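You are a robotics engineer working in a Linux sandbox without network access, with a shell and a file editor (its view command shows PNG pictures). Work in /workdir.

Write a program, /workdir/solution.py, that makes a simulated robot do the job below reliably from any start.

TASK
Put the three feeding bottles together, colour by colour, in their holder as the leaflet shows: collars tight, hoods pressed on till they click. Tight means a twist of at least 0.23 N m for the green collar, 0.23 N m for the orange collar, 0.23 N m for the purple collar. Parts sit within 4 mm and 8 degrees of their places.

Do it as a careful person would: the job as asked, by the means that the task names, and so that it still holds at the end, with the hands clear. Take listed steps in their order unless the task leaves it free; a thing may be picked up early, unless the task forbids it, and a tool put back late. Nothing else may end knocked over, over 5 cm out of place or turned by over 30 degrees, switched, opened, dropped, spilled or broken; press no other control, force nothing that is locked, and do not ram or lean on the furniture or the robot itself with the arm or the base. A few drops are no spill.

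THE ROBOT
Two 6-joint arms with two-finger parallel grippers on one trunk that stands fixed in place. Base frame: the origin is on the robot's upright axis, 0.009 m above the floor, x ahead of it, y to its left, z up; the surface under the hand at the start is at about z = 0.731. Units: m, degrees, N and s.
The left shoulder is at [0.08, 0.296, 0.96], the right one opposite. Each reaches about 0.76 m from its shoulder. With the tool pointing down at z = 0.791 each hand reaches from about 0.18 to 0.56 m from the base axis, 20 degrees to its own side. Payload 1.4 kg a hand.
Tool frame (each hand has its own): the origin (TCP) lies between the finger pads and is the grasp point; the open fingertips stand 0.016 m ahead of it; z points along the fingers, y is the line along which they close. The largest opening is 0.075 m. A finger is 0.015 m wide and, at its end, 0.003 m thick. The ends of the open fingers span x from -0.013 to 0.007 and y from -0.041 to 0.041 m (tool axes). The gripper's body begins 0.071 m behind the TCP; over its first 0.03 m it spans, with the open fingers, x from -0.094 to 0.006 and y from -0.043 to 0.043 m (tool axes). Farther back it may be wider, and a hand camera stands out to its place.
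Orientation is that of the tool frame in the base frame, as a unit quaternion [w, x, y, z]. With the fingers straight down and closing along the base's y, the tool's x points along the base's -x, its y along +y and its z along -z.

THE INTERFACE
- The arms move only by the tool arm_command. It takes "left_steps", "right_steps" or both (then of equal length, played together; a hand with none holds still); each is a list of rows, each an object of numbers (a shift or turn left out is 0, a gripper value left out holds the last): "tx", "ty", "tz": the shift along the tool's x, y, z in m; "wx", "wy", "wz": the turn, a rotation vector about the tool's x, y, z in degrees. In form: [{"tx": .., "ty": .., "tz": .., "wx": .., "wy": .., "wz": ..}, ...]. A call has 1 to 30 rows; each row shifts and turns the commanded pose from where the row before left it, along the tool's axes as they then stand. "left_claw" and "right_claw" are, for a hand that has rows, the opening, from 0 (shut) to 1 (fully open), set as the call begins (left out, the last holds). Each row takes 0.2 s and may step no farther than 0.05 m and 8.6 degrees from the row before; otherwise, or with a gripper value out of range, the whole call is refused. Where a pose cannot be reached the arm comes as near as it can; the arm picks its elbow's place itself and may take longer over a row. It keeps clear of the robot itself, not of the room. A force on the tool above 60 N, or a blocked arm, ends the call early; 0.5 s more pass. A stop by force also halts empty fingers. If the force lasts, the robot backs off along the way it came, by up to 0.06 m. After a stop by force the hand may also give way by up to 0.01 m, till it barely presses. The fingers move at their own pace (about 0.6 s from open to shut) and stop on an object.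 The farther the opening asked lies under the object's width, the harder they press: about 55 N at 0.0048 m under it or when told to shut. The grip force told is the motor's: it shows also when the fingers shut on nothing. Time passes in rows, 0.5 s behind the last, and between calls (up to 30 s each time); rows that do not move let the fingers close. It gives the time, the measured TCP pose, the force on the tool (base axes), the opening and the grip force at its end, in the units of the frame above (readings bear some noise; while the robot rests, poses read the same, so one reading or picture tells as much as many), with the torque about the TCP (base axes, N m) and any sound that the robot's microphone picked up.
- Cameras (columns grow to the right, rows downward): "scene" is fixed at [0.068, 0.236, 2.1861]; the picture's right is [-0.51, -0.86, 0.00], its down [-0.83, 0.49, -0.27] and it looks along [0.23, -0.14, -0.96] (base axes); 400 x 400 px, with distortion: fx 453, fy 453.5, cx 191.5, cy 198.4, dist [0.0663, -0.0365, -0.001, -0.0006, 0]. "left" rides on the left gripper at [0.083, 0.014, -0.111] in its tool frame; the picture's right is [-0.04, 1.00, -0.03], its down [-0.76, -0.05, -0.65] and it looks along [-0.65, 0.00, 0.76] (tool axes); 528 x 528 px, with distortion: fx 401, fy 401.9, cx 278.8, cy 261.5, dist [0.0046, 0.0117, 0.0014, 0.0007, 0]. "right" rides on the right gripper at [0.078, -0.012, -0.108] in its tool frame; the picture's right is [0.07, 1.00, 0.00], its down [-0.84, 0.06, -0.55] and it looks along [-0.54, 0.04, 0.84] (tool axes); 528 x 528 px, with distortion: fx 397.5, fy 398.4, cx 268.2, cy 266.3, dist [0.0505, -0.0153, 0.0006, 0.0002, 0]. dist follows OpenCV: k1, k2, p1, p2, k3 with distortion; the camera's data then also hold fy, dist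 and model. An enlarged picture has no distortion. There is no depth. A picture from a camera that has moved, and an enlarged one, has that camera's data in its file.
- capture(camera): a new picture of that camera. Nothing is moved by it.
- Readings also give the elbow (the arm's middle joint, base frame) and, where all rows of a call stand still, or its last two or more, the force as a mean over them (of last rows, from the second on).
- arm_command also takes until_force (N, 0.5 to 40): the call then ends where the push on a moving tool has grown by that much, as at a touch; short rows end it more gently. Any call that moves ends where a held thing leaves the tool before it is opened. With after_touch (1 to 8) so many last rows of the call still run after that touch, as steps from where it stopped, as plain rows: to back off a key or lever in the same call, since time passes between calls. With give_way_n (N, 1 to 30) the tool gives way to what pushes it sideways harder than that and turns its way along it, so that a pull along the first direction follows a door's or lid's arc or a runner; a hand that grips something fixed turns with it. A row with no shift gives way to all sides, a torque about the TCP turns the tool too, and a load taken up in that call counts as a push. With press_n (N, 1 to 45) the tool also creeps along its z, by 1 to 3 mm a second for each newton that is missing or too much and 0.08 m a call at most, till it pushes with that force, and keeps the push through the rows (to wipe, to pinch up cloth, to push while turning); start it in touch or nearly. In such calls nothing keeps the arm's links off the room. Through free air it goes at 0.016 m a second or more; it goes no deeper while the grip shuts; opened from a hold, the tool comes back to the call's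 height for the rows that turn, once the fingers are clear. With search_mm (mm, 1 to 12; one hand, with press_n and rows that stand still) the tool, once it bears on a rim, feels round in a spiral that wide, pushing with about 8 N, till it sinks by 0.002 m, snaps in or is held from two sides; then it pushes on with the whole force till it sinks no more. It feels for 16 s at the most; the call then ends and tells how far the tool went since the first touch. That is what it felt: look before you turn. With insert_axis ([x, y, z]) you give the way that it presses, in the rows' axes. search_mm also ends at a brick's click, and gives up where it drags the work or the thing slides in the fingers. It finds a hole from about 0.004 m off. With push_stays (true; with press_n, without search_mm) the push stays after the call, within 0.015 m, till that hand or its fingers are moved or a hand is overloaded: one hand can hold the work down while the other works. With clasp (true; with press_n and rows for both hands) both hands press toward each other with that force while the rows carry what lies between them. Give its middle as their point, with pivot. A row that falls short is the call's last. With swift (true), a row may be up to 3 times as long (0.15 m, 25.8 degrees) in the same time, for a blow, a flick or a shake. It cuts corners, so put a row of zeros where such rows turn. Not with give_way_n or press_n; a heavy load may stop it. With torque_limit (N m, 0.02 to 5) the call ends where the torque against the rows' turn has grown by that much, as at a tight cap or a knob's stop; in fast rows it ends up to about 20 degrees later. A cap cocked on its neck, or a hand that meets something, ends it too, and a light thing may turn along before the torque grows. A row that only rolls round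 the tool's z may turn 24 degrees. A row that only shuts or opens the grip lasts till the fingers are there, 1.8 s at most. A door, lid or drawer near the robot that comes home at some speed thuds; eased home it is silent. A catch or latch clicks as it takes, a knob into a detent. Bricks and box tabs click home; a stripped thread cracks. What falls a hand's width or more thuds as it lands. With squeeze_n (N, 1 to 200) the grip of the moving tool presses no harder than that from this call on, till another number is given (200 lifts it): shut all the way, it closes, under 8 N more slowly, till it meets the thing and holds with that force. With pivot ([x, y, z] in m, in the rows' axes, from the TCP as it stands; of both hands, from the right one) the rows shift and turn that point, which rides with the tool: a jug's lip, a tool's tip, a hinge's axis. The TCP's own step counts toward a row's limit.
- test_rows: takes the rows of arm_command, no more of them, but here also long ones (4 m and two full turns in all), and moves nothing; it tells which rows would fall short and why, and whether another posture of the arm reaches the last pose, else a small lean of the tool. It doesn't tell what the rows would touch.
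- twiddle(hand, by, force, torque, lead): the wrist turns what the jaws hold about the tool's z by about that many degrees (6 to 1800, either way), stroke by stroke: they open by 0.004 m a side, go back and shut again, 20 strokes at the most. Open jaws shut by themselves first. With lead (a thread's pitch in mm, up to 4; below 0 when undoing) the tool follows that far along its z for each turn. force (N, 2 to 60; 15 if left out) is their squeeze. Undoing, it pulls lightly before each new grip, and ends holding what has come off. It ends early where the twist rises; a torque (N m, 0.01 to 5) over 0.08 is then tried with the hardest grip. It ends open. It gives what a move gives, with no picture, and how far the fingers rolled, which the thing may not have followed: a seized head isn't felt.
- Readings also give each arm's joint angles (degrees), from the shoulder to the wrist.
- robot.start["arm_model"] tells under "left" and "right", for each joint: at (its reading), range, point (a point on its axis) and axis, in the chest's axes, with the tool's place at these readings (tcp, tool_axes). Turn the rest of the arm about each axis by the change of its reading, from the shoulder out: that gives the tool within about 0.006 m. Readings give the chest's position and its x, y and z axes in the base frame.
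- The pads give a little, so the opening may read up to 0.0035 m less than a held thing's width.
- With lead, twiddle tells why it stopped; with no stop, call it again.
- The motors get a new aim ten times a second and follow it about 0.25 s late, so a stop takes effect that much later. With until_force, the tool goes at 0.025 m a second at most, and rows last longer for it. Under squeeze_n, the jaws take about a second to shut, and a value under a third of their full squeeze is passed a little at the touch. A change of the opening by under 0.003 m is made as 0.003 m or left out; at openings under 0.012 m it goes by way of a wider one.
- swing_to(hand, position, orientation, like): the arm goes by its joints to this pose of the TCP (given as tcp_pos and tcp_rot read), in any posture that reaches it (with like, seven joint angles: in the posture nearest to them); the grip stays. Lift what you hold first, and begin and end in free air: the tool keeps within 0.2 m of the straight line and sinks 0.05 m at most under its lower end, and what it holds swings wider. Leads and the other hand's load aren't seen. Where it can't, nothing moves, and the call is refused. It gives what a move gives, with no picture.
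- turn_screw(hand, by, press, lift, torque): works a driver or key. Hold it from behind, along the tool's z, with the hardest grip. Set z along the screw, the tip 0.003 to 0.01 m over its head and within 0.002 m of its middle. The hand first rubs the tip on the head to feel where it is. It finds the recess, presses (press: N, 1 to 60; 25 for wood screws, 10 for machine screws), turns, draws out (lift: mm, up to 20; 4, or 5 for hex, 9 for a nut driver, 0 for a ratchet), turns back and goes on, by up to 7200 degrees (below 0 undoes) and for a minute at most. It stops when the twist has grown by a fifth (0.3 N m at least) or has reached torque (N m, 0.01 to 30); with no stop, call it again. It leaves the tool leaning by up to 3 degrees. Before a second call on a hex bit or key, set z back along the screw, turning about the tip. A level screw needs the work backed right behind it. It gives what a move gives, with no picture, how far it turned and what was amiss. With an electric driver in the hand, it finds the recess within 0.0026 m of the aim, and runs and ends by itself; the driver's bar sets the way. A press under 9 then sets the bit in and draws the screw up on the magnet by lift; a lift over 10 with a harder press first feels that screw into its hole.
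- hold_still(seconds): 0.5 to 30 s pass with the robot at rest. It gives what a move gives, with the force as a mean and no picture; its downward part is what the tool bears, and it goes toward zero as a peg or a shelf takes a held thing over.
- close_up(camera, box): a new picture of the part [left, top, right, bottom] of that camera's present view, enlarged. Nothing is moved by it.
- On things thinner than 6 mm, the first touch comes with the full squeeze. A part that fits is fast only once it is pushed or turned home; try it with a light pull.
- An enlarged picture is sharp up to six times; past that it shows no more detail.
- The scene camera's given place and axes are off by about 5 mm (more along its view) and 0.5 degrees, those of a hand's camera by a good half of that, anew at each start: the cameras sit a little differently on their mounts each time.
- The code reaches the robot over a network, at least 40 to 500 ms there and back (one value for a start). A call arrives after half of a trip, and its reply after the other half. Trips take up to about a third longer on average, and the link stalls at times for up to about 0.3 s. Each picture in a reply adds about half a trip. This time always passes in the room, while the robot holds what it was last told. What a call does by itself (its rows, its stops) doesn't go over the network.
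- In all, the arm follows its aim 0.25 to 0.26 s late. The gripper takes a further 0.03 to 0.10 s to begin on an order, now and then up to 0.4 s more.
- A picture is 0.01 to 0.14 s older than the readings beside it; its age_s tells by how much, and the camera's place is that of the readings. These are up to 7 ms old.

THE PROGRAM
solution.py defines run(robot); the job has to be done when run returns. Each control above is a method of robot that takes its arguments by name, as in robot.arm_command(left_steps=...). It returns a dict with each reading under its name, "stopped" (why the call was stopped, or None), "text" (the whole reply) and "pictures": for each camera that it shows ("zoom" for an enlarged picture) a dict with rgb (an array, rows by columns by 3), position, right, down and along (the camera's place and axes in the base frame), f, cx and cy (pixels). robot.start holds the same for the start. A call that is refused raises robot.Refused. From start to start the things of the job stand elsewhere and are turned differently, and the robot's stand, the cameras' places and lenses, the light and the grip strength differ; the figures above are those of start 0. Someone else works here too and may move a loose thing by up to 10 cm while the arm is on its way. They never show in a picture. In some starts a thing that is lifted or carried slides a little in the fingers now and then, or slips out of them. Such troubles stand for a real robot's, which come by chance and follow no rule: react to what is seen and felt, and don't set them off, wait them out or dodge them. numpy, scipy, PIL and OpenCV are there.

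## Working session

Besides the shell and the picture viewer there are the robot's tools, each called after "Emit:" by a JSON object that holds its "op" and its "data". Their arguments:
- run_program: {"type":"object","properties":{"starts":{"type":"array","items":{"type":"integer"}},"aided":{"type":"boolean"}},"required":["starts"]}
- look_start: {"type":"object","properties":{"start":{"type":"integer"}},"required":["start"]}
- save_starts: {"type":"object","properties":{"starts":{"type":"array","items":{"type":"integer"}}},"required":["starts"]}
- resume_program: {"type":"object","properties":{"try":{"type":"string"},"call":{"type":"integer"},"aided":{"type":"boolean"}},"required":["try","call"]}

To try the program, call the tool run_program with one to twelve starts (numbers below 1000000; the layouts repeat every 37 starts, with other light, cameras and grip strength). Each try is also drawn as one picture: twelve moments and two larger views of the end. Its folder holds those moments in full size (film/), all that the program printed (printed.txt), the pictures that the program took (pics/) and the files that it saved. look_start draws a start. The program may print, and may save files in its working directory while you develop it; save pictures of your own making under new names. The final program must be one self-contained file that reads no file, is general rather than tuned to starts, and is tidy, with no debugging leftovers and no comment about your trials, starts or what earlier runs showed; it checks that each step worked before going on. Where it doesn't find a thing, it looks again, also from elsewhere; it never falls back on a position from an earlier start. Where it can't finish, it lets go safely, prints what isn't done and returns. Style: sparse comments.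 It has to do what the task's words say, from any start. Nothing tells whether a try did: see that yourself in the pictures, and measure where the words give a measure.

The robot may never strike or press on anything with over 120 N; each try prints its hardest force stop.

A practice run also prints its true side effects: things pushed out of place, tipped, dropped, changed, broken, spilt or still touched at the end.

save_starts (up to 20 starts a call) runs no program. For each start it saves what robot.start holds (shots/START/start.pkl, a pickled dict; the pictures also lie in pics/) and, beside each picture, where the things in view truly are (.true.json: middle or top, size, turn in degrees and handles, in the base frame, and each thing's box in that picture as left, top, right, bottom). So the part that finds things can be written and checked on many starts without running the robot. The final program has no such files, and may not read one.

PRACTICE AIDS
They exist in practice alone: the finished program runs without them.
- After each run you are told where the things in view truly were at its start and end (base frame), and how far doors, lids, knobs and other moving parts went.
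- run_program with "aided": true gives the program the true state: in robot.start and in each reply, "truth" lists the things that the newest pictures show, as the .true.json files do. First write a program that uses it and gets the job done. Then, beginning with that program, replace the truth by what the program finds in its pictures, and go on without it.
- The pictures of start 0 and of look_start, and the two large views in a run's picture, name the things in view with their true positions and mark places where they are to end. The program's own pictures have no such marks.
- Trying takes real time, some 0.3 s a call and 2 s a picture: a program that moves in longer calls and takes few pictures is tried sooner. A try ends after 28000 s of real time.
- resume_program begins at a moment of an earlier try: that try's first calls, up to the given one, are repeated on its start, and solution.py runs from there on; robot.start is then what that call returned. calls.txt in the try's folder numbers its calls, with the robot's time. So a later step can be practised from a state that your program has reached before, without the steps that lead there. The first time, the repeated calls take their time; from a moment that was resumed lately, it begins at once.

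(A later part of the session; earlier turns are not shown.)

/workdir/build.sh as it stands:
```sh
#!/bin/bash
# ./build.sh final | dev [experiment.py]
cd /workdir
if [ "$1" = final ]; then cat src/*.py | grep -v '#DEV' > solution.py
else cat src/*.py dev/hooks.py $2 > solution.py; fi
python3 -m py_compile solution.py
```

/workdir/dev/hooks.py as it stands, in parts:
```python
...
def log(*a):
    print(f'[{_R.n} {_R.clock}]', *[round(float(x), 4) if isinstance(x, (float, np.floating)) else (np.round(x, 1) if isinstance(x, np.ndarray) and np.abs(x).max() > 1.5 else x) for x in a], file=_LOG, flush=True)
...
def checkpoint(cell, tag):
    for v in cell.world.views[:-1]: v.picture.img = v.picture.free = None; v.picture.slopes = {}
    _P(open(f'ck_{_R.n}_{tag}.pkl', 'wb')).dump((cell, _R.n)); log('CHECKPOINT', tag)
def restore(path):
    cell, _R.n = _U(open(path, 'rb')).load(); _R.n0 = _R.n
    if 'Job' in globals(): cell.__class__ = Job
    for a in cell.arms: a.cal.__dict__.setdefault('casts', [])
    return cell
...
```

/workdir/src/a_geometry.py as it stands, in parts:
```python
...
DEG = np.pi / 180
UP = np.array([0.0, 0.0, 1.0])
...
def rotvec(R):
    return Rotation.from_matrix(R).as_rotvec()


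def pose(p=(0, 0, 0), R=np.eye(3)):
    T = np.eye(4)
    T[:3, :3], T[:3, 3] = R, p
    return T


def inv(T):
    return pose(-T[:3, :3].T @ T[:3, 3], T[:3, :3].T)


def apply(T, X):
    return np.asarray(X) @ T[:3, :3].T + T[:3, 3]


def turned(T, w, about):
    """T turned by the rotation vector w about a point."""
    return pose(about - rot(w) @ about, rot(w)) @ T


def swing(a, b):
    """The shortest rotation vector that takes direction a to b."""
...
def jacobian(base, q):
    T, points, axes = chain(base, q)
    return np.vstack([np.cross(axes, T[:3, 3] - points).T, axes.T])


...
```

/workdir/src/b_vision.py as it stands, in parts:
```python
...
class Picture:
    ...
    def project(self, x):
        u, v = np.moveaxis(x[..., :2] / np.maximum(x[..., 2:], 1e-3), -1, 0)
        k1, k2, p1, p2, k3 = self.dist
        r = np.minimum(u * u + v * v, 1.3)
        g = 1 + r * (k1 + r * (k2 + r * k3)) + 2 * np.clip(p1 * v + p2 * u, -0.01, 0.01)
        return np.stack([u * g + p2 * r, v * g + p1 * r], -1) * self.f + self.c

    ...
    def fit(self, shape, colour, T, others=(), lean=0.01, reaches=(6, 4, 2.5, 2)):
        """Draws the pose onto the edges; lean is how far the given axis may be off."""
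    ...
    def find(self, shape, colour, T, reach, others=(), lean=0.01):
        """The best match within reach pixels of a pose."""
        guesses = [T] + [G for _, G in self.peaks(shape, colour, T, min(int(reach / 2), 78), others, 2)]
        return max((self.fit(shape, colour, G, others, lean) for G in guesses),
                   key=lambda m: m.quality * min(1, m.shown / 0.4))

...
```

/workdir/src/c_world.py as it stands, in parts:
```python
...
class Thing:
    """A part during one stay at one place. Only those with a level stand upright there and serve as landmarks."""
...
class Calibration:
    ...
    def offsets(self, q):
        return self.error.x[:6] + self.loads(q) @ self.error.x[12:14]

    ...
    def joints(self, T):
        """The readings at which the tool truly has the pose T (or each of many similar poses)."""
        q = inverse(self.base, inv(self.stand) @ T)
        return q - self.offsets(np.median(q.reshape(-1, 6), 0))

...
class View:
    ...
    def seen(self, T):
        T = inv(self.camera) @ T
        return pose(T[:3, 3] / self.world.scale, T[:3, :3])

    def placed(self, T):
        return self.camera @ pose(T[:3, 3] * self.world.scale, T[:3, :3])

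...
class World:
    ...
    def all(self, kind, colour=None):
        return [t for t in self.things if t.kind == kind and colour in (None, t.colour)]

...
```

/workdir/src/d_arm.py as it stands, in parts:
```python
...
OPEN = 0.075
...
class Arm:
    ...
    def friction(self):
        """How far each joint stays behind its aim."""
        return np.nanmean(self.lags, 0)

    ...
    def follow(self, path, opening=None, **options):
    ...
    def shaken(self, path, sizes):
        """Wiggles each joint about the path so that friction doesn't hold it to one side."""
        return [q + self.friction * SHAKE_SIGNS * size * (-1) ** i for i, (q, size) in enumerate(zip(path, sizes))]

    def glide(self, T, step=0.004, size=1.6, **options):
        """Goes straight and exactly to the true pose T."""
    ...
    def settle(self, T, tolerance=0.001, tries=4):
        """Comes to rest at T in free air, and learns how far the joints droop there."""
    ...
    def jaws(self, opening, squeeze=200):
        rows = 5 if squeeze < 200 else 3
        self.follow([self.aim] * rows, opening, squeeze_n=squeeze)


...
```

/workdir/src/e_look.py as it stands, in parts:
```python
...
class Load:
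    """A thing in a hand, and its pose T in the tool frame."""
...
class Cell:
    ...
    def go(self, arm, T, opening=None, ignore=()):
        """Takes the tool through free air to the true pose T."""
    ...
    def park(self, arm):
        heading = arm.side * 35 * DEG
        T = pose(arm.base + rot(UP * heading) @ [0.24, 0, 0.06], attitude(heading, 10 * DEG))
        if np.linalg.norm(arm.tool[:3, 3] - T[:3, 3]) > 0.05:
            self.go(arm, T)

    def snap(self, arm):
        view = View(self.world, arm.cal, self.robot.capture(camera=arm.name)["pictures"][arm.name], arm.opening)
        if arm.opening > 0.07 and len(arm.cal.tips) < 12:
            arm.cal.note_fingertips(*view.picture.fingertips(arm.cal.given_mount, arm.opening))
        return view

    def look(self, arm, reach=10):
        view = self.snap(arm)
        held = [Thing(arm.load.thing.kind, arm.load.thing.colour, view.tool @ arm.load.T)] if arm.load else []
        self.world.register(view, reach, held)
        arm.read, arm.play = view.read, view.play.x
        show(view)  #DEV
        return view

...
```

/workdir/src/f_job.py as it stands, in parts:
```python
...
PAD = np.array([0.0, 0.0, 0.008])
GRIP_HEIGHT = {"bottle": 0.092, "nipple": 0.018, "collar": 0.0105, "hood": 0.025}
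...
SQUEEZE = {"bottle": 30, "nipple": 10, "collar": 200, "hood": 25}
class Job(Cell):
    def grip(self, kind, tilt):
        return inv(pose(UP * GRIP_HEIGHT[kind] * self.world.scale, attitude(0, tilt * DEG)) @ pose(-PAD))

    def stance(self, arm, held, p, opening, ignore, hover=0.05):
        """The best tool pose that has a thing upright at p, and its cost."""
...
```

```bash
cd /workdir && cat > dev/x1.py <<'E'

def st(arm, tag, T=None):
    t = arm.tool
    log(tag, 'tool', t[:3, 3] * 1000, *(('err', (t[:3, 3] - T[:3, 3]) * 1000, rotvec(t[:3, :3] @ T[:3, :3].T) / DEG) if T is not None else ()), 'aim-read', (arm.aim - arm.read) / DEG, 'F', arm.force, 'M', arm.moment, 'open', arm.opening * 1000, arm.reply[arm.name + '_finger_force'])

def tr(*names):
    for x in _R.truth or []:
        if any(n in x['name'] for n in names): log('   truth', {k: v for k, v in x.items() if k not in ('box', 'size')})

def held_fit(cell, arm, view, lean=0.1):
    t = arm.load.thing
    m = view.picture.find(t.shape, t.colour, view.seen(view.tool @ arm.load.T), 30, lean=lean)
    m = view.picture.fit(t.shape, t.colour, m.T, lean=lean)
    H = inv(view.tool) @ view.placed(m.T)
    log('held', t, m.quality, m.shown, 'shift', (apply(H, UP * GRIP_HEIGHT[t.kind]) - apply(arm.load.T, UP * GRIP_HEIGHT[t.kind])) * 1000, 'turn', swing(arm.load.T[:3, 2], H[:3, 2]) / DEG)
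    img = cv2.resize(np.uint8(view.picture.img.clip(0, 255)), None, fx=2, fy=2)
    for mm in [m, *view.matches.values()]:
        if len(mm.X):
            for p, g in zip(view.picture.project(apply(mm.T, mm.X)) * 2 + .5, mm.good): cv2.circle(img, tuple(np.int32(p * 8)), 10, (0, 255, 0) if g else (255, 0, 0), -1, cv2.LINE_AA, 3)
    cv2.imwrite(f'held_{_R.n}.png', img[..., ::-1])
    if m.quality > 0.5: arm.load.T = H

def xpick(cell, arm, t, tilt=0):
    w = cell.world; held = cell.grip(t.kind, tilt)
    c, T = cell.stance(arm, held, t.p, OPEN, [t]); log('cost', c, arm.cal.joints(T) / DEG)
    rel = inv(t.T) @ T
    cell.go(arm, pose(UP * 0.05) @ T, OPEN); st(arm, 'hover', pose(UP * 0.05) @ T)
    arm.settle(pose(UP * 0.04) @ T)
    cell.look(arm); T = t.T @ rel
    for h in (0.02, 0): arm.glide(pose(UP * h) @ T); st(arm, 'down', pose(UP * h) @ T)
    arm.jaws(0, SQUEEZE[t.kind]); st(arm, 'shut', T)
    w.things.remove(t); arm.load = Load(t, inv(arm.tool) @ t.T)
    arm.glide(pose(UP * 0.06) @ T, 0.008); st(arm, 'up', pose(UP * 0.06) @ T)
    held_fit(cell, arm, cell.look(arm)); tr(str(t))

def xhover(cell, arm, p, ignore, h):
    t = arm.load.thing
    c, T = cell.stance(arm, arm.load.T, p, OPEN, ignore); log('cost', c, arm.cal.joints(T) / DEG)
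    goal = T @ arm.load.T
    cell.go(arm, pose(UP * (h + 0.03)) @ T)
    arm.settle(pose(UP * h) @ T)
    held_fit(cell, arm, cell.look(arm)); tr(str(t))
    return goal[:3, :3]
E
cat dev/x1.py > tmp/x.py; cat >> tmp/x.py <<'E'
def experiment(robot):
    cell = restore('/workdir/runs/010_start12/ck_61_survey.pkl'); w = cell.world; arm = cell.left
    t = w.all('bottle', 'green')[0]; ring = w.all('ring', 'green')[0]
    xpick(cell, arm, t)
    R = xhover(cell, arm, ring.p, [ring], 0.04)
    T = pose(ring.p, R) @ inv(arm.load.T)
    arm.settle(pose(UP * 0.03) @ T); held_fit(cell, arm, cell.look(arm)); tr('green feed', 'holder')
    for h in (0.02, 0.01, 0, -0.01, -0.02): arm.glide(pose(UP * h) @ T); st(arm, f'down {h}', T)
    held_fit(cell, arm, cell.look(arm)); tr('green feed', 'holder')
    checkpoint(cell, 'in')
    arm.jaws(0)
    for i in range(6):
        arm.follow([arm.aim + np.eye(6)[5] * 3 * DEG] * 2); st(arm, 'twist', T)
    cell.look(arm); tr('green feed', 'holder')
    arm.follow([arm.aim - np.eye(6)[5] * 18 * DEG] * 2); st(arm, 'twist', T)
    for h in (0, 0.01, 0.02): arm.glide(pose(UP * h) @ T); st(arm, f'pull {h}', T)
    cell.look(arm); tr('green feed', 'holder')
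    arm.glide(pose(UP * -0.01) @ T); arm.glide(T)
    arm.jaws(OPEN); arm.glide(pose(UP * 0.05) @ T); cell.snap(arm); tr('green feed', 'holder')
E
./build.sh dev tmp/x.py
```

```text
(no output)
```

Emit:
{"op": "resume_program", "data": {"try": "010_start12", "call": 61, "aided": true}}

```text
start 12: the program ran to its end; ended at 207 s after 47 calls; force stops 0; side effects: none; picture: runs/011_start12/film.png
truly, at the start (base frame, m): bottle holder middle [0.424, 0.044, 0.758], turned -78.0 degrees; green feeding bottle middle [0.379, 0.325, 0.799], turned -20.0 degrees; silicone nipple middle [0.251, 0.362, 0.768], turned -174.0 degrees; orange feeding bottle middle [0.425, 0.27, 0.799], turned -177.0 degrees; silicone nipple middle [0.277, 0.304, 0.768], turned -50.0 degrees; purple feeding bottle middle [0.411, 0.402, 0.799], turned 100.0 degrees; silicone nipple middle [0.293, 0.244, 0.768], turned 34.0 degrees; green collar middle [0.372, -0.281, 0.756], turned 0.0 degrees; green hood middle [0.513, -0.268, 0.77], turned -101.0 degrees; orange collar middle [0.413, -0.357, 0.756], turned -156.0 degrees; orange hood middle [0.484, -0.21, 0.77], turned 122.0 degrees; purple collar middle [0.391, -0.19, 0.756], turned 71.0 degrees; purple hood middle [0.525, -0.347, 0.77], turned 175.0 degrees; bottle tray middle [0.343, 0.328, 0.748], turned -81.0 degrees; collar tray middle [0.451, -0.28, 0.748], turned -85.0 degrees
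truly, at the end (base frame, m): bottle holder middle [0.424, 0.044, 0.758], turned -78.0 degrees; green feeding bottle middle [0.408, 0.126, 0.804], turned -51.0 degrees; silicone nipple middle [0.251, 0.362, 0.768], turned -174.0 degrees; orange feeding bottle middle [0.425, 0.27, 0.799], turned -177.0 degrees; silicone nipple middle [0.277, 0.304, 0.768], turned -50.0 degrees; purple feeding bottle middle [0.411, 0.402, 0.799], turned 100.0 degrees; silicone nipple middle [0.293, 0.244, 0.768], turned 34.0 degrees; green collar middle [0.372, -0.281, 0.756], turned 0.0 degrees; green hood middle [0.513, -0.268, 0.77], turned -101.0 degrees; orange collar middle [0.413, -0.357, 0.756], turned -156.0 degrees; orange hood middle [0.484, -0.21, 0.77], turned 122.0 degrees; purple collar middle [0.391, -0.19, 0.756], turned 71.0 degrees; purple hood middle [0.525, -0.347, 0.77], turned 175.0 degrees; bottle tray middle [0.343, 0.328, 0.748], turned -81.0 degrees; bottle set leaflet middle [0.695, 0.065, 0.875], turned -84.0 degrees; collar tray middle [0.451, -0.28, 0.748], turned -85.0 degrees
```

```bash
cd /workdir && cut -c1-250 runs/011_start12/log.txt | sed 's/  */ /g'; ls runs/011_start12
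```

```text
[61 0] cost 0.16 [ 1.1 29.3 98. 57.2 1.5 -17.9]
[63 107.0] hover tool [381.1 320. 905.2] err [-8.3 1.7 3. ] [-0.063 0.852 1.359] aim-read [-0.457 1.059 -1.022 -0.976 0.049 -0.902] F [-2.6 0.2 -0.5] M [0.03 0.02 0.04] open 75.0 0.2
[64 109.9] settle [-0.4 1.1 4.2] [ 0.243 -0.564 -0.184 0.529 -0.097 0.062]
[65 112.3] settle [0.496 0.453 0.761] [ 0.168 -0.178 0.043 -0.067 -0.208 -0.095]
[66 114.7] settle [ 0.573 -0.116 -1.128] [-0.041 0.124 0.085 -0.216 0.046 -0.003]
[67 117.2] settle [-0.031 -0.211 -1.204] [-0.036 0.218 0.002 0.016 -0.024 -0.122]
[69 121.1] down tool [391.1 318. 876.5] err [ 1.7 -0.3 4.3] [ 0.046 -0.549 0.064] aim-read [-0.172 0.742 0.455 -0.571 0.154 -0.014] F [-0.4 -0.6 1.1] M [ 0.01 -0.03 -0.02] open 75.0 0.2
[70 124.5] down tool [391.2 317.5 856.1] err [ 1.7 -0.8 3.9] [ 0.027 -0.664 -0.052] aim-read [-0.089 0.861 0.191 -0.311 0.174 0.019] F [-0.6 0. -0.2] M [-0.01 0. 0.04] open 75.0 0.0
[71 127.8] shut tool [391.1 317.8 856.1] err [ 1.6 -0.5 3.9] [ 0.027 -0.664 0.061] aim-read [-0.149 0.874 0.172 -0.304 0.174 -0.034] F [-0.1 -0.6 0.7] M [-0.02 0.03 -0.02] open 39.6 26.0
[72 131.6] up tool [388.5 317.6 900.8] err [ -0.9 -0.7 -11.3] [-0.019 1.305 0.07 ] aim-read [-0.137 -1.306 -0.511 0.569 0.195 -0.057] F [ 1.5 -0.2 -1. ] M [-0.01 0.02 -0.04] open 39.6 26.1
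[73 131.6] held green bottle 0.9508 0.8556 shift [ 0.204 -0.034 -0.201] turn [-0.153 -0.309 0. ]
[73 131.6] cost 0.8282 [-28.4 43. 73.2 67.8 1.5 -18.7]
[76 141.0] settle [-0.4 -0.5 1.7] [-0.091 -0.433 0.323 -0.149 0.021 0.048]
[77 143.4] settle [ 0.1 -0.1 -1.9] [ 0.012 0.236 0.067 -0.106 -0.014 0.055]
[78 146.1] settle [ 0.3 -0.2 -1.9] [ 0.024 0.135 0.203 -0.266 -0.108 -0.218]
[79 148.6] settle [ 0.1 -0.6 -1.9] [-0.06 0.161 0.169 -0.247 -0.006 0.02 ]
[80 148.6] held green bottle 0.7651 0.8556 shift [-0.106 -0.003 0.197] turn [-0. 0.171 0. ]
[81 152.1] settle [ 0.3 -0.3 1.5] [-0.079 0.128 -0.538 0.543 0.175 0.059]
[82 154.5] settle [ 0.881 -0.666 0.847] [-0.021 0.052 -0.298 0.128 -0.027 -0.114]
[83 157.0] settle [ 0.203 -0.547 -0.662] [ 0.047 0.036 0.076 -0.135 -0.264 -0.084]
[84 157.0] held green bottle 0.8278 0.8556 shift [ 0.003 -0.012 -0.005] turn [-0. 0.013 0. ]
[84 157.0] truth {'name': 'bottle holder', 'centre': [0.424, 0.044, 0.758], 'yaw': -78.0, 'tilt': 0, 'foot_top_z': [0.742, 0.774]}
[84 157.0] truth {'name': 'green feeding bottle', 'centre': [0.406, 0.124, 0.833], 'yaw': -51.0, 'tilt': 0, 'foot_top_z': [0.779, 0.887]}
[85 160.5] down 0.02 tool [415.2 117.2 884.6] err [ 1.1 -0.2 23.9] [-0.021 -0.412 -0.014] aim-read [-0.092 0.347 0.483 -0.446 0.168 0.265] F [ 0. -0.4 -0.5] M [0.01 0.03 0.03] open 39.6 25.9
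[86 163.4] down 0.01 tool [414. 117.4 875.3] err [-0.1 -0. 14.6] [ 0.021 -0.308 -0.013] aim-read [-0.044 0.573 0.236 -0.539 0.181 0.216] F [-0.2 0.1 -0.4] M [0.01 0.04 0.01] open 39.6 26.1
[87 166.2] down 0 tool [414.8 116.7 865.5] err [ 0.7 -0.7 4.8] [ 0.02 -0.305 -0.013] aim-read [-0.013 0.355 0.659 -0.745 0.183 0.185] F [-0.5 -0.6 -0.1] M [0.01 0.01 0.03] open 39.6 25.9
[88 169.0] down -0.01 tool [414.7 117.1 860.4] err [ 0.563 -0.332 -0.27 ] [ 0.072 -0.453 0.142] aim-read [-0.022 0.835 0.991 -1.452 0.064 0.041] F [ 0.1 -0.4 4.2] M [-0.1 0.1 -0.02] open 39.6 26.3
[89 171.8] down -0.02 tool [414.2 117. 860.2] err [ 0.065 -0.435 -0.512] [-0.077 -0.515 0.031] aim-read [-0. 1.7 1.8 -3. 0.2 0.1] F [ 2.8 -2. 10. ] M [-0.07 0.21 -0.02] open 39.6 26.3
[90 171.8] held green bottle 0.7714 0.8577 shift [-0.024 -0.006 0.064] turn [ 0.049 0.206 -0. ]
[90 171.8] truth {'name': 'bottle holder', 'centre': [0.424, 0.044, 0.758], 'yaw': -78.0, 'tilt': 0, 'foot_top_z': [0.742, 0.774]}
[90 171.8] truth {'name': 'green feeding bottle', 'centre': [0.407, 0.125, 0.804], 'yaw': -51.0, 'tilt': 0, 'foot_top_z': [0.75, 0.858]}
[90 171.8] CHECKPOINT in
[92 175.2] twist tool [413.7 117.3 861.1] err [-0.455 -0.179 0.364] [ 0.1 -0.7 1.9] aim-read [-0.1 1.8 1.7 -2.9 -0.1 1.3] F [ 0.3 0.5 11.8] M [-0.13 0.12 -0.03] open 39.4 54.2
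[93 176.5] twist tool [412.4 116.5 860.9] err [-1.8 -0.9 0.2] [ 0.5 -0.8 4.5] aim-read [-0. 1.8 1.7 -3. -0.5 1.7] F [ 1.5 0.7 10.9] M [-0.14 0.14 -0.13] open 39.4 53.5
[94 177.7] twist tool [412. 116.2 861. ] err [-2.1 -1.3 0.3] [ 0.6 -1.1 7.2] aim-read [-0.1 1.8 1.6 -2.9 -0.8 2.1] F [ 1.8 0.1 11. ] M [-0.12 0.05 -0.11] open 39.4 53.9
[95 178.9] twist tool [411.7 115.4 861.5] err [-2.5 -2.1 0.9] [ 1. -1.4 9.9] aim-read [-0. 1.8 1.8 -3. -1.3 2.3] F [ 2.8 0.1 11.5] M [-0.05 0.16 -0.12] open 39.4 54.0
[96 180.2] twist tool [411.2 114.8 861.6] err [-2.9 -2.7 0.9] [ 1.1 -1.7 12.9] aim-read [-0.1 1.9 1.7 -2.9 -1.6 2.4] F [ 2.5 1.1 11.5] M [-0.06 0.12 -0.16] open 39.4 53.5
[97 181.4] twist tool [411. 114.3 861.5] err [-3.2 -3.1 0.8] [ 1.2 -1.8 16. ] aim-read [-0.3 1.8 1.8 -2.9 -1.8 2.5] F [ 3.2 1.3 11.4] M [-0.08 0.07 -0.11] open 39.4 53.6
[98 181.4] truth {'name': 'bottle holder', 'centre': [0.424, 0.044, 0.758], 'yaw': -78.0, 'tilt': 0, 'foot_top_z': [0.742, 0.774]}
[98 181.4] truth {'name': 'green feeding bottle', 'centre': [0.405, 0.125, 0.805], 'yaw': -35.0, 'tilt': 2, 'foot_top_z': [0.75, 0.859]}
[99 183.3] twist tool [415.1 118.6 860.9] err [0.902 1.172 0.234] [-0.2 -0.7 2.5] aim-read [-0.2 1.8 1.7 -2.8 0.3 -2.1] F [ 0.7 -1.8 9.5] M [-0.02 0.23 0.02] open 39.4 53.4
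[100 186.5] pull 0 tool [415.2 118.8 861.4] err [0.981 1.348 0.726] [-0.26 -0.61 0.5 ] aim-read [-0.351 0.71 -0.835 0.801 0.282 0.009] F [-1.4 0. -0.1] M [-0.04 0. 0.01] open 39.4 54.2
[101 189.4] pull 0.01 tool [414.8 119.1 868. ] err [0.6 1.7 7.3] [ 0.077 -0.137 0.359] aim-read [-0.327 0.048 -0.573 0.619 0.214 0.127] F [-0.7 0.8 -0.7] M [-0.01 0.01 0.02] open 39.4 54.1
[102 192.2] pull 0.02 tool [415.2 119. 875.4] err [ 1. 1.6 14.7] [0.321 0.124 0.156] aim-read [-0.287 -0.497 -0.3 0.543 0.126 0.29 ] F [-0.5 -0.1 -1. ] M [-0.06 0.01 -0.04] open 39.4 53.9
[103 192.2] truth {'name': 'bottle holder', 'centre': [0.424, 0.044, 0.758], 'yaw': -78.0, 'tilt': 0, 'foot_top_z': [0.742, 0.774]}
[103 192.2] truth {'name': 'green feeding bottle', 'centre': [0.407, 0.126, 0.818], 'yaw': -51.0, 'tilt': 1, 'foot_top_z': [0.764, 0.872]}
[108 206.0] truth {'name': 'bottle holder', 'centre': [0.424, 0.044, 0.758], 'yaw': -78.0, 'tilt': 0, 'foot_top_z': [0.742, 0.774]}
[108 206.0] truth {'name': 'green feeding bottle', 'centre': [0.408, 0.126, 0.804], 'yaw': -51.0, 'tilt': 0, 'foot_top_z': [0.75, 0.857]}
[108 206.0] cpu 1.8461
calls.pkl
calls.txt
ck_90_in.pkl
film
film.png
held_73.png
held_80.png
held_84.png
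held_90.png
log.txt
pics
printed.txt
solution.py
```

```bash
cd /workdir && cat >> dev/x1.py <<'E'

KP = np.array([80, 80, 80, 10, 10, 10.])
def lean_q(arm, T, F, point, M=(0, 0, 0)):
    q = arm.joints(T); F = np.array(F, float)
    return q - arm.droop + jacobian(arm.base, q + arm.cal.offsets(q)).T @ np.r_[F, np.cross(point - T[:3, 3], F) + M] / KP
def ramp(arm, q, n): return [arm.aim + (q - arm.aim) * (i + 1) / n for i in range(n)]
E
cat dev/x1.py > tmp/x.py; cat >> tmp/x.py <<'E'
def experiment(robot):
    cell = restore('/workdir/runs/011_start12/ck_90_in.pkl'); w = cell.world; arm = cell.left
    T = arm.tool; c = apply(T, PAD); arm.jaws(0)
    a = 0
    for f in (0, 10, 20, 30, 42):
        Ta = turned(T, UP * a * DEG, c)
        arm.follow(arm.shaken(ramp(arm, lean_q(arm, Ta, -UP * f, c), 8), [1.2] * 7 + [0])); st(arm, f'push {f}', Ta)
        for d in (-8, -8, -8, 8, 8, 8):
            path = [lean_q(arm, turned(T, UP * (a + d * k / 3) * DEG, c), -UP * f, c) for k in (1, 2, 3)]; a += d
            arm.follow(path + path[-1:] * 2); st(arm, f'  twist {a}', T)
        cell.snap(arm); tr('green feed', 'holder')
    for h in (0, 0.02): arm.glide(pose(UP * h) @ T); st(arm, f'pull {h}', T)
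    cell.snap(arm); tr('green feed', 'holder')
    arm.glide(pose(UP * -0.003) @ T)
    for d in (0.01, 0.02):
        arm.glide(pose([0, d, 0]) @ T); st(arm, f'side {d}', T); cell.snap(arm); tr('green feed', 'holder')
E
./build.sh dev tmp/x.py
```

```text
(no output)
```

Emit:
{"op": "resume_program", "data": {"try": "011_start12", "call": 90, "aided": true}}

```text
start 12: the program ran to its end; ended at 264 s after 49 calls; force stops 0; side effects: feed bottle green is still touched; picture: runs/012_start12/film.png
truly, at the start (base frame, m): bottle holder middle [0.424, 0.044, 0.758], turned -78.0 degrees; green feeding bottle middle [0.379, 0.325, 0.799], turned -20.0 degrees; silicone nipple middle [0.251, 0.362, 0.768], turned -174.0 degrees; orange feeding bottle middle [0.425, 0.27, 0.799], turned -177.0 degrees; silicone nipple middle [0.277, 0.304, 0.768], turned -50.0 degrees; purple feeding bottle middle [0.411, 0.402, 0.799], turned 100.0 degrees; silicone nipple middle [0.293, 0.244, 0.768], turned 34.0 degrees; green collar middle [0.372, -0.281, 0.756], turned 0.0 degrees; green hood middle [0.513, -0.268, 0.77], turned -101.0 degrees; orange collar middle [0.413, -0.357, 0.756], turned -156.0 degrees; orange hood middle [0.484, -0.21, 0.77], turned 122.0 degrees; purple collar middle [0.391, -0.19, 0.756], turned 71.0 degrees; purple hood middle [0.525, -0.347, 0.77], turned 175.0 degrees; bottle tray middle [0.343, 0.328, 0.748], turned -81.0 degrees; collar tray middle [0.451, -0.28, 0.748], turned -85.0 degrees
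truly, at the end (base frame, m): bottle holder middle [0.424, 0.045, 0.758], turned -78.0 degrees; green feeding bottle middle [0.406, 0.128, 0.805], turned -60.0 degrees; silicone nipple middle [0.251, 0.362, 0.768], turned -174.0 degrees; orange feeding bottle middle [0.425, 0.27, 0.799], turned -177.0 degrees; silicone nipple middle [0.277, 0.304, 0.768], turned -50.0 degrees; purple feeding bottle middle [0.411, 0.402, 0.799], turned 100.0 degrees; silicone nipple middle [0.293, 0.244, 0.768], turned 34.0 degrees; green collar middle [0.372, -0.281, 0.756], turned 0.0 degrees; green hood middle [0.513, -0.268, 0.77], turned -101.0 degrees; orange collar middle [0.413, -0.357, 0.756], turned -156.0 degrees; orange hood middle [0.484, -0.21, 0.77], turned 122.0 degrees; purple collar middle [0.391, -0.19, 0.756], turned 71.0 degrees; purple hood middle [0.525, -0.347, 0.77], turned 175.0 degrees; bottle tray middle [0.343, 0.328, 0.748], turned -81.0 degrees; bottle set leaflet middle [0.695, 0.065, 0.875], turned -84.0 degrees; collar tray middle [0.451, -0.28, 0.748], turned -85.0 degrees
```

```bash
cd /workdir && cat > L <<'E'
#!/bin/bash
cut -c1-260 /workdir/runs/$1/log.txt | sed "s/  */ /g; s/'//g; s/name: //; s/centre: //; s/\[ /[/g; s/ \]/]/g"
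E
chmod +x L; ./L 012_start12 | sed 's/tool \[[^]]*\]//'
```

```text
[92 176.2] push 0  err [0.218 0.072 0.223] [0.226 -0.011 -0.022] aim-read [-0.061 -0.077 0.284 -0.298 0.144 0.243] F [0.1 -0.4 4.9] M [-0.06 0.01 -0.01] open 38.9 53.8
[93 178.0] twist -8  err [0.996 -0.242 0.271] [0.1 0.1 -6.6] aim-read [-0.26 -0.377 0.823 -0.533 0.309 -0.979] F [3.1 -2.3 3.1] M [-0.08 0.11 0.07] open 38.9 53.5
[94 179.9] twist -16  err [1.257 0.135 0.282] [0.1 0.3 -14.2] aim-read [-0.349 -0.685 1.323 -0.958 0.321 -1.292] F [1.9 -1.7 3.6] M [-0.09 0.01 0.05] open 38.7 53.8
[95 181.7] twist -24  err [0.987 0.192 0.447] [0.3 0.5 -22.2] aim-read [-0.3 -0.9 1.6 -1.3 0.2 -1.3] F [1.1 -2.3 3.8] M [-0.1 -0.02 0.07] open 38.7 52.9
[96 183.5] twist -16  err [-0.159 0.545 0.427] [0.5 0.1 -17.3] aim-read [0.109 0.001 0.138 -0.419 -0.095 1.324] F [1.1 -0.2 3.4] M [-0.12 -0.02 -0.06] open 38.7 53.3
[97 185.4] twist -8  err [-0.857 0.537 0.726] [0.8 -0.5 -9.4] aim-read [0.343 0.579 -0.76 0.326 -0.551 1.268] F [-1.6 0.6 -1.1] M [-0.03 -0.02 -0.02] open 38.7 54.1
[98 187.2] twist 0  err [-1.7 -0. 1.8] [0.532 -0.779 -1.233] aim-read [0.416 1.017 -1.204 0.625 -0.483 0.992] F [-3.1 2. -0.5] M [0.03 -0.06 -0.02] open 38.7 53.4
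[99 187.2] truth {bottle holder, [0.424, 0.044, 0.758], yaw: -78.0, tilt: 0, foot_top_z: [0.742, 0.774]}
[99 187.2] truth {green feeding bottle, [0.406, 0.125, 0.805], yaw: -58.0, tilt: 1, foot_top_z: [0.751, 0.86]}
[100 190.1] push 10  err [-0.492 0.159 0.269] [0.186 -0.121 -0.279] aim-read [0. 3. 1.3 -2.1 -0.7 0.5] F [-0.7 -0.1 8.4] M [-0.03 0.15 -0.01] open 38.7 53.1
[101 191.9] twist -8  err [-0.819 -0.451 0.011] [0. 0.3 -6.5] aim-read [-0.2 2.5 2.1 -2.6 -0.6 -1.1] F [0.6 -0.9 8.9] M [0.1 0.12 0.06] open 38.7 53.7
[102 193.8] twist -16  err [-0.752 0.13 -0.181] [0.1 0.6 -13.9] aim-read [-0.3 2.2 2.5 -2.8 -0.9 -1.6] F [1.6 -2. 12.2] M [-0.01 -0.19 0.14] open 38.7 53.3
[103 195.6] twist -24  err [-0.8 0.194 -0.135] [0.1 0.6 -21.9] aim-read [-0.3 2.2 2.6 -2.7 -1.2 -1.6] F [0.9 -1.6 13.] M [-0.09 -0.18 0.16] open 38.7 53.6
[104 197.5] twist -16  err [-0.953 0.947 -0.09] [0.5 0.2 -17.7] aim-read [0.1 2.9 1.3 -2.2 -1.3 1.8] F [-0.5 0.8 11.4] M [-0.17 0.09 -0.15] open 38.7 53.5
[105 199.3] twist -8  err [-1.318 0.966 0.187] [0.6 -0.2 -9.7] aim-read [0.2 3.3 0.7 -1.8 -1.3 1.6] F [-1.1 0.9 9.] M [-0.05 0.13 -0.12] open 38.7 53.8
[106 201.2] twist 0  err [-1.254 0.808 0.248] [0.5 -0.3 -1.8] aim-read [0.3 3.3 0.7 -1.9 -1. 1.7] F [-1.7 0.6 9.3] M [-0.07 0.09 -0.06] open 38.7 53.7
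[107 201.2] truth {bottle holder, [0.424, 0.044, 0.758], yaw: -78.0, tilt: 0, foot_top_z: [0.742, 0.774]}
[107 201.2] truth {green feeding bottle, [0.406, 0.126, 0.804], yaw: -59.0, tilt: 1, foot_top_z: [0.75, 0.858]}
[108 204.1] push 20  err [-0.883 1.275 -0.379] [0.394 0.265 -0.996] aim-read [-0. 5.5 3. -4.7 -1.5 1.2] F [0. 0.7 19.6] M [-0.19 0.25 0.] open 38.7 53.6
[109 205.9] twist -8  err [-1.293 -0.229 -0.818] [-0. 0.5 -6.] aim-read [-0.3 5.2 3.5 -4.6 -1.6 -1.5] F [1. -2.2 22.3] M [0.07 -0.1 0.17] open 38.7 53.3
[110 207.8] twist -16  err [-1.454 -0.581 -0.821] [-0.2 0.6 -14.] aim-read [-0.2 5.1 3.7 -4.4 -2. -1.6] F [-0.2 -0.9 20.5] M [-0.08 -0.29 0.14] open 38.7 53.8
[111 209.6] twist -24  err [-2.3 -0.4 -0.6] [-0.2 0.5 -21.9] aim-read [-0.2 5.4 3.3 -3.8 -2.5 -1.8] F [1.9 -2.6 20.5] M [0.12 0.25 0.23] open 38.7 52.9
[112 211.4] twist -16  err [-1.042 0.64 -1.18] [0.2 0.1 -18.2] aim-read [0.1 5.8 2.3 -3.5 -2.5 2.3] F [0.2 3. 21.] M [-0.21 0.21 -0.17] open 38.7 52.5
[113 213.2] twist -8  err [-0.604 0.778 -1.214] [0.5 0.2 -10.1] aim-read [0.1 5.5 2.8 -4.2 -2.2 2.1] F [-0.1 1.4 20.] M [-0.17 0.08 -0.16] open 38.7 53.5
[114 215.1] twist 0  err [-0.546 0.919 -1.061] [0.6 0. -2.3] aim-read [0.2 5.6 2.7 -4.4 -1.7 2.3] F [1.9 1.8 19.9] M [-0.1 0.27 -0.13] open 38.7 53.5
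[115 215.1] truth {bottle holder, [0.424, 0.044, 0.758], yaw: -78.0, tilt: 0, foot_top_z: [0.742, 0.774]}
[115 215.1] truth {green feeding bottle, [0.406, 0.126, 0.804], yaw: -61.0, tilt: 0, foot_top_z: [0.75, 0.858]}
[116 218.0] push 30  err [-2.2 2.4 -3.1] [0.743 0.721 -1.496] aim-read [-0. 8. 4.3 -6.9 -2.4 1.7] F [-0.2 0.2 30.6] M [-0.14 -0.11 -0.15] open 38.7 53.4
[117 219.8] twist -8  err [-3.1 1.2 -2.8] [0.6 0.7 -5.5] aim-read [-0.2 7.8 4.6 -6.6 -3.2 -2.2] F [0. -2.4 30.1] M [0.11 -0.19 0.22] open 38.7 53.2
[118 221.7] twist -16  err [-3.5 1.5 -3.2] [0.5 0.9 -13.3] aim-read [-0.3 7.7 4.7 -6.2 -3.8 -2.3] F [-0.2 -1.8 29.4] M [0.11 -0.23 0.31] open 38.7 53.0
[119 223.5] twist -24  err [-3.7 1.4 -3.7] [0.4 1.1 -21.5] aim-read [-0.2 7.6 4.9 -5.7 -4.4 -2.1] F [-0.6 -1.4 29.7] M [0.04 -0.24 0.23] open 38.7 53.4
[120 225.3] twist -16  err [-2.9 2.3 -5.7] [0.6 1.3 -18.7] aim-read [0.1 7.7 4.2 -6. -3.8 2.8] F [-0.3 2.3 28.6] M [-0.27 0.29 -0.27] open 38.7 52.7
[121 227.2] twist -8  err [-3.3 2.6 -5.7] [0.7 1.2 -11.] aim-read [0.1 7.8 3.9 -6.4 -3. 3.1] F [0.1 1.5 29.7] M [-0.12 0.46 -0.28] open 38.7 52.9
[122 229.0] twist 0  err [-2.5 2.2 -5.2] [0.8 1. -2.6] aim-read [0.1 7.6 4.3 -6.9 -2.3 2.7] F [0.5 1.7 29.5] M [-0.2 0.42 -0.26] open 38.7 52.7
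[123 229.0] truth {bottle holder, [0.424, 0.044, 0.758], yaw: -78.0, tilt: 0, foot_top_z: [0.742, 0.774]}
[123 229.0] truth {green feeding bottle, [0.406, 0.126, 0.804], yaw: -61.0, tilt: 0, foot_top_z: [0.75, 0.858]}
[124 231.9] push 42  err [-3.3 2.9 -7.] [0.9 1.6 -1.7] aim-read [-0.1 10.4 6.5 -9.9 -3. 2.] F [2.3 0.2 40.2] M [-0.18 0.41 -0.11] open 38.7 52.6
[125 233.8] twist -8  err [-4.6 1.6 -7.] [0.7 1.8 -4.7] aim-read [-0.3 10.1 7. -9.6 -4.1 -2.7] F [1.3 -2.1 40.7] M [0.03 -0.24 0.26] open 38.7 53.0
[126 235.6] twist -16  err [-4.8 1.7 -7.] [0.6 1.7 -12.8] aim-read [-0.3 10.3 6.9 -8.8 -5.1 -2.7] F [0.6 -1.5 40.5] M [-0.11 -0.29 0.32] open 38.7 52.7
[127 237.4] twist -24  err [-5.1 1.7 -7.1] [0.5 1.9 -20.9] aim-read [-0.3 10.1 7.2 -8.2 -6.1 -2.6] F [0.7 -2.3 40.4] M [-0.11 -0.36 0.25] open 38.7 52.9
[128 239.3] twist -16  err [-4.2 3.2 -6.8] [0.7 1.6 -19.2] aim-read [0.1 11. 5.7 -8.3 -5.3 3.3] F [2.3 1.3 40.3] M [-0.22 0.25 -0.29] open 38.7 52.5
[129 241.1] twist -8  err [-4.4 3.1 -6.8] [0.8 1.2 -11.7] aim-read [0.2 11.4 5. -8.3 -4.3 3.7] F [1.8 0.9 40.4] M [-0.12 0.53 -0.33] open 38.5 52.2
[130 243.0] twist 0  err [-3.7 3. -7.] [0.7 1. -3.6] aim-read [0.1 11.4 5. -8.6 -3.1 3.6] F [1.4 0.5 38.8] M [-0.26 0.55 -0.34] open 38.5 51.9
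[131 243.0] truth {bottle holder, [0.424, 0.044, 0.758], yaw: -78.0, tilt: 0, foot_top_z: [0.742, 0.774]}
[131 243.0] truth {green feeding bottle, [0.406, 0.126, 0.804], yaw: -63.0, tilt: 0, foot_top_z: [0.75, 0.857]}
[132 250.3] pull 0  err [-0.39 1.254 -0.584] [0.408 -0.471 -0.369] aim-read [0.017 0.491 -0.864 0.599 -0.233 0.521] F [-1.6 1. -0.4] M [0. 0. -0.05] open 38.5 51.7
[133 253.6] pull 0.02  err [-0.2 0.3 13.2] [0.467 0.257 -0.013] aim-read [-0.029 -0.639 -0.437 0.63 0.062 0.203] F [-0.9 0.7 -1.2] M [0.04 0.01 0.03] open 38.5 52.2
[134 253.6] truth {bottle holder, [0.424, 0.044, 0.758], yaw: -78.0, tilt: 0, foot_top_z: [0.742, 0.774]}
[134 253.6] truth {green feeding bottle, [0.406, 0.126, 0.818], yaw: -60.0, tilt: 0, foot_top_z: [0.764, 0.871]}
[136 260.4] side 0.01  err [0.8 3.1 -0.8] [-0.345 -0.279 -0.152] aim-read [0.576 -0.486 0.856 0.056 0.512 -0.27] F [2. -2.4 3.1] M [0.05 0.01 0.03] open 38.5 51.8
[137 260.4] truth {bottle holder, [0.424, 0.044, 0.758], yaw: -78.0, tilt: 0, foot_top_z: [0.742, 0.774]}
[137 260.4] truth {green feeding bottle, [0.406, 0.127, 0.804], yaw: -60.0, tilt: 1, foot_top_z: [0.75, 0.858]}
[138 263.7] side 0.02  err [0.4 6.8 0.1] [-1.9 -0.4 -0.1] aim-read [0.8 -0.2 0.7 0.7 1.9 -0.6] F [-0.8 -2.7 2.7] M [-0.1 0.07 0.01] open 38.5 51.7
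[139 263.7] truth {bottle holder, [0.424, 0.045, 0.758], yaw: -78.0, tilt: 0, foot_top_z: [0.742, 0.774]}
[139 263.7] truth {green feeding bottle, [0.406, 0.128, 0.805], yaw: -60.0, tilt: 2, foot_top_z: [0.75, 0.86]}
[139 263.7] cpu 0.5087
```

```bash
cd /workdir && python3 - <<'E'
s=open('src/d_arm.py').read()
s=s.replace("return np.nanmean(self.lags, 0)","return np.nanpercentile(self.lags, 85, 0)")
open('src/d_arm.py','w').write(s)
E
cat >> dev/x1.py <<'E'

def best_tilt(cell, arm, t, p, ignore):
    cs = [(cell.stance(arm, cell.grip(t.kind, a), t.p, OPEN, [t])[0] + cell.stance(arm, cell.grip(t.kind, a), p, OPEN, ignore + [t])[0] + (a / 20) ** 2, a) for a in range(0, 56, 5)]
    log('tilt', min(cs)); return min(cs)[1]
def xplace(cell, arm, p, ignore, h, f=4):
    t = arm.load.thing
    R = xhover(cell, arm, p(), ignore, h + 0.012)
    T = pose(p(), R) @ inv(arm.load.T)
    arm.settle(pose(UP * h) @ T, tries=2)
    for hh in (h / 2, 0): arm.glide(pose(UP * hh) @ T, 0.002); st(arm, f'down {hh}', T)
    arm.follow(arm.shaken(ramp(arm, lean_q(arm, T, -UP * f, p()), 4) + [lean_q(arm, T, -UP * f, p())] * 6, [1.4] * 9 + [0])); st(arm, 'push', T)
    held_fit(cell, arm, cell.look(arm)); tr(str(t).split()[-1])
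    return T
def xrelease(cell, arm, T, p, level=None):
    t = arm.load.thing
    arm.glide(T, size=1.0); arm.jaws(OPEN); arm.load = None
    n = Thing(t.kind, t.colour, pose(p), level); cell.world.things.append(n)
    arm.glide(pose(UP * 0.05) @ T, 0.008); cell.look(arm)
    return n
def tr(*names):
    for x in _R.truth or []:
        if any(n in x['name'] for n in names) and (x['foot_top_z'][0] > TRAYZ + 0.003 or 'holder' in x['name']): log('   truth', {k: v for k, v in x.items() if k not in ('box', 'size')})
TRAYZ = 0.746
E
cat dev/x1.py > tmp/x.py; cat >> tmp/x.py <<'E'
def experiment(robot):
    cell = restore('/workdir/runs/011_start12/ck_90_in.pkl'); w = cell.world; arm = cell.left; s = w.scale
    ring = w.all('ring', 'green')[0]
    gb = xrelease(cell, arm, arm.tool, ring.p, 'holder')
    t = w.all('bottle', 'purple')[0]; ring = w.all('ring', 'purple')[0]
    xpick(cell, arm, t, best_tilt(cell, arm, t, ring.p, [ring]))
    pb = xrelease(cell, arm, xplace(cell, arm, lambda: ring.p, [ring], 0.03), ring.p, 'holder')
    for b, t in zip((gb, pb), w.all('nipple')):
        p = lambda: b.p + UP * 0.096 * s
        xpick(cell, arm, t, best_tilt(cell, arm, t, p(), [b]))
        xrelease(cell, arm, xplace(cell, arm, p, [b], 0.014, 3), p()); tr('nipple', 'feed')
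    cell.park(arm); arm = cell.right
    checkpoint(cell, 'nip')
    t = w.all('collar', 'purple')[0]; p = lambda: pb.p + UP * 0.093 * s
    xpick(cell, arm, t, best_tilt(cell, arm, t, p(), [pb] + w.all('nipple')))
    T = xplace(cell, arm, p, [pb] + w.all('nipple'), 0.055, 5); tr('nipple', 'feed')
    checkpoint(cell, 'col')
E
./build.sh dev tmp/x.py
```

```text
(no output)
```

Emit:
{"op": "resume_program", "data": {"try": "011_start12", "call": 90, "aided": true}}

```text
start 12: the program ran to its end; ended at 470 s after 115 calls; force stops 0; side effects: feed collar purple is still touched; picture: runs/013_start12/film.png
truly, at the start (base frame, m): bottle holder middle [0.424, 0.044, 0.758], turned -78.0 degrees; green feeding bottle middle [0.379, 0.325, 0.799], turned -20.0 degrees; silicone nipple middle [0.251, 0.362, 0.768], turned -174.0 degrees; orange feeding bottle middle [0.425, 0.27, 0.799], turned -177.0 degrees; silicone nipple middle [0.277, 0.304, 0.768], turned -50.0 degrees; purple feeding bottle middle [0.411, 0.402, 0.799], turned 100.0 degrees; silicone nipple middle [0.293, 0.244, 0.768], turned 34.0 degrees; green collar middle [0.372, -0.281, 0.756], turned 0.0 degrees; green hood middle [0.513, -0.268, 0.77], turned -101.0 degrees; orange collar middle [0.413, -0.357, 0.756], turned -156.0 degrees; orange hood middle [0.484, -0.21, 0.77], turned 122.0 degrees; purple collar middle [0.391, -0.19, 0.756], turned 71.0 degrees; purple hood middle [0.525, -0.347, 0.77], turned 175.0 degrees; bottle tray middle [0.343, 0.328, 0.748], turned -81.0 degrees; collar tray middle [0.451, -0.28, 0.748], turned -85.0 degrees
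truly, at the end (base frame, m): bottle holder middle [0.424, 0.044, 0.758], turned -78.0 degrees; green feeding bottle middle [0.408, 0.126, 0.804], turned -56.0 degrees; silicone nipple middle [0.408, 0.125, 0.875], turned 93.0 degrees; orange feeding bottle middle [0.425, 0.27, 0.799], turned -177.0 degrees; silicone nipple middle [0.277, 0.304, 0.768], turned -50.0 degrees; purple feeding bottle middle [0.441, -0.037, 0.804], turned 38.0 degrees; silicone nipple middle [0.441, -0.037, 0.875], turned 36.0 degrees; green collar middle [0.372, -0.281, 0.756], turned 0.0 degrees; green hood middle [0.513, -0.268, 0.77], turned -101.0 degrees; orange collar middle [0.413, -0.357, 0.756], turned -156.0 degrees; orange hood middle [0.484, -0.21, 0.77], turned 122.0 degrees; purple collar middle [0.441, -0.037, 0.861], turned 87.0 degrees; purple hood middle [0.525, -0.347, 0.77], turned 175.0 degrees; bottle set leaflet middle [0.695, 0.065, 0.875], turned -84.0 degrees; collar tray middle [0.451, -0.28, 0.748], turned -85.0 degrees; bottle tray middle [0.343, 0.328, 0.748], turned -81.0 degrees
```

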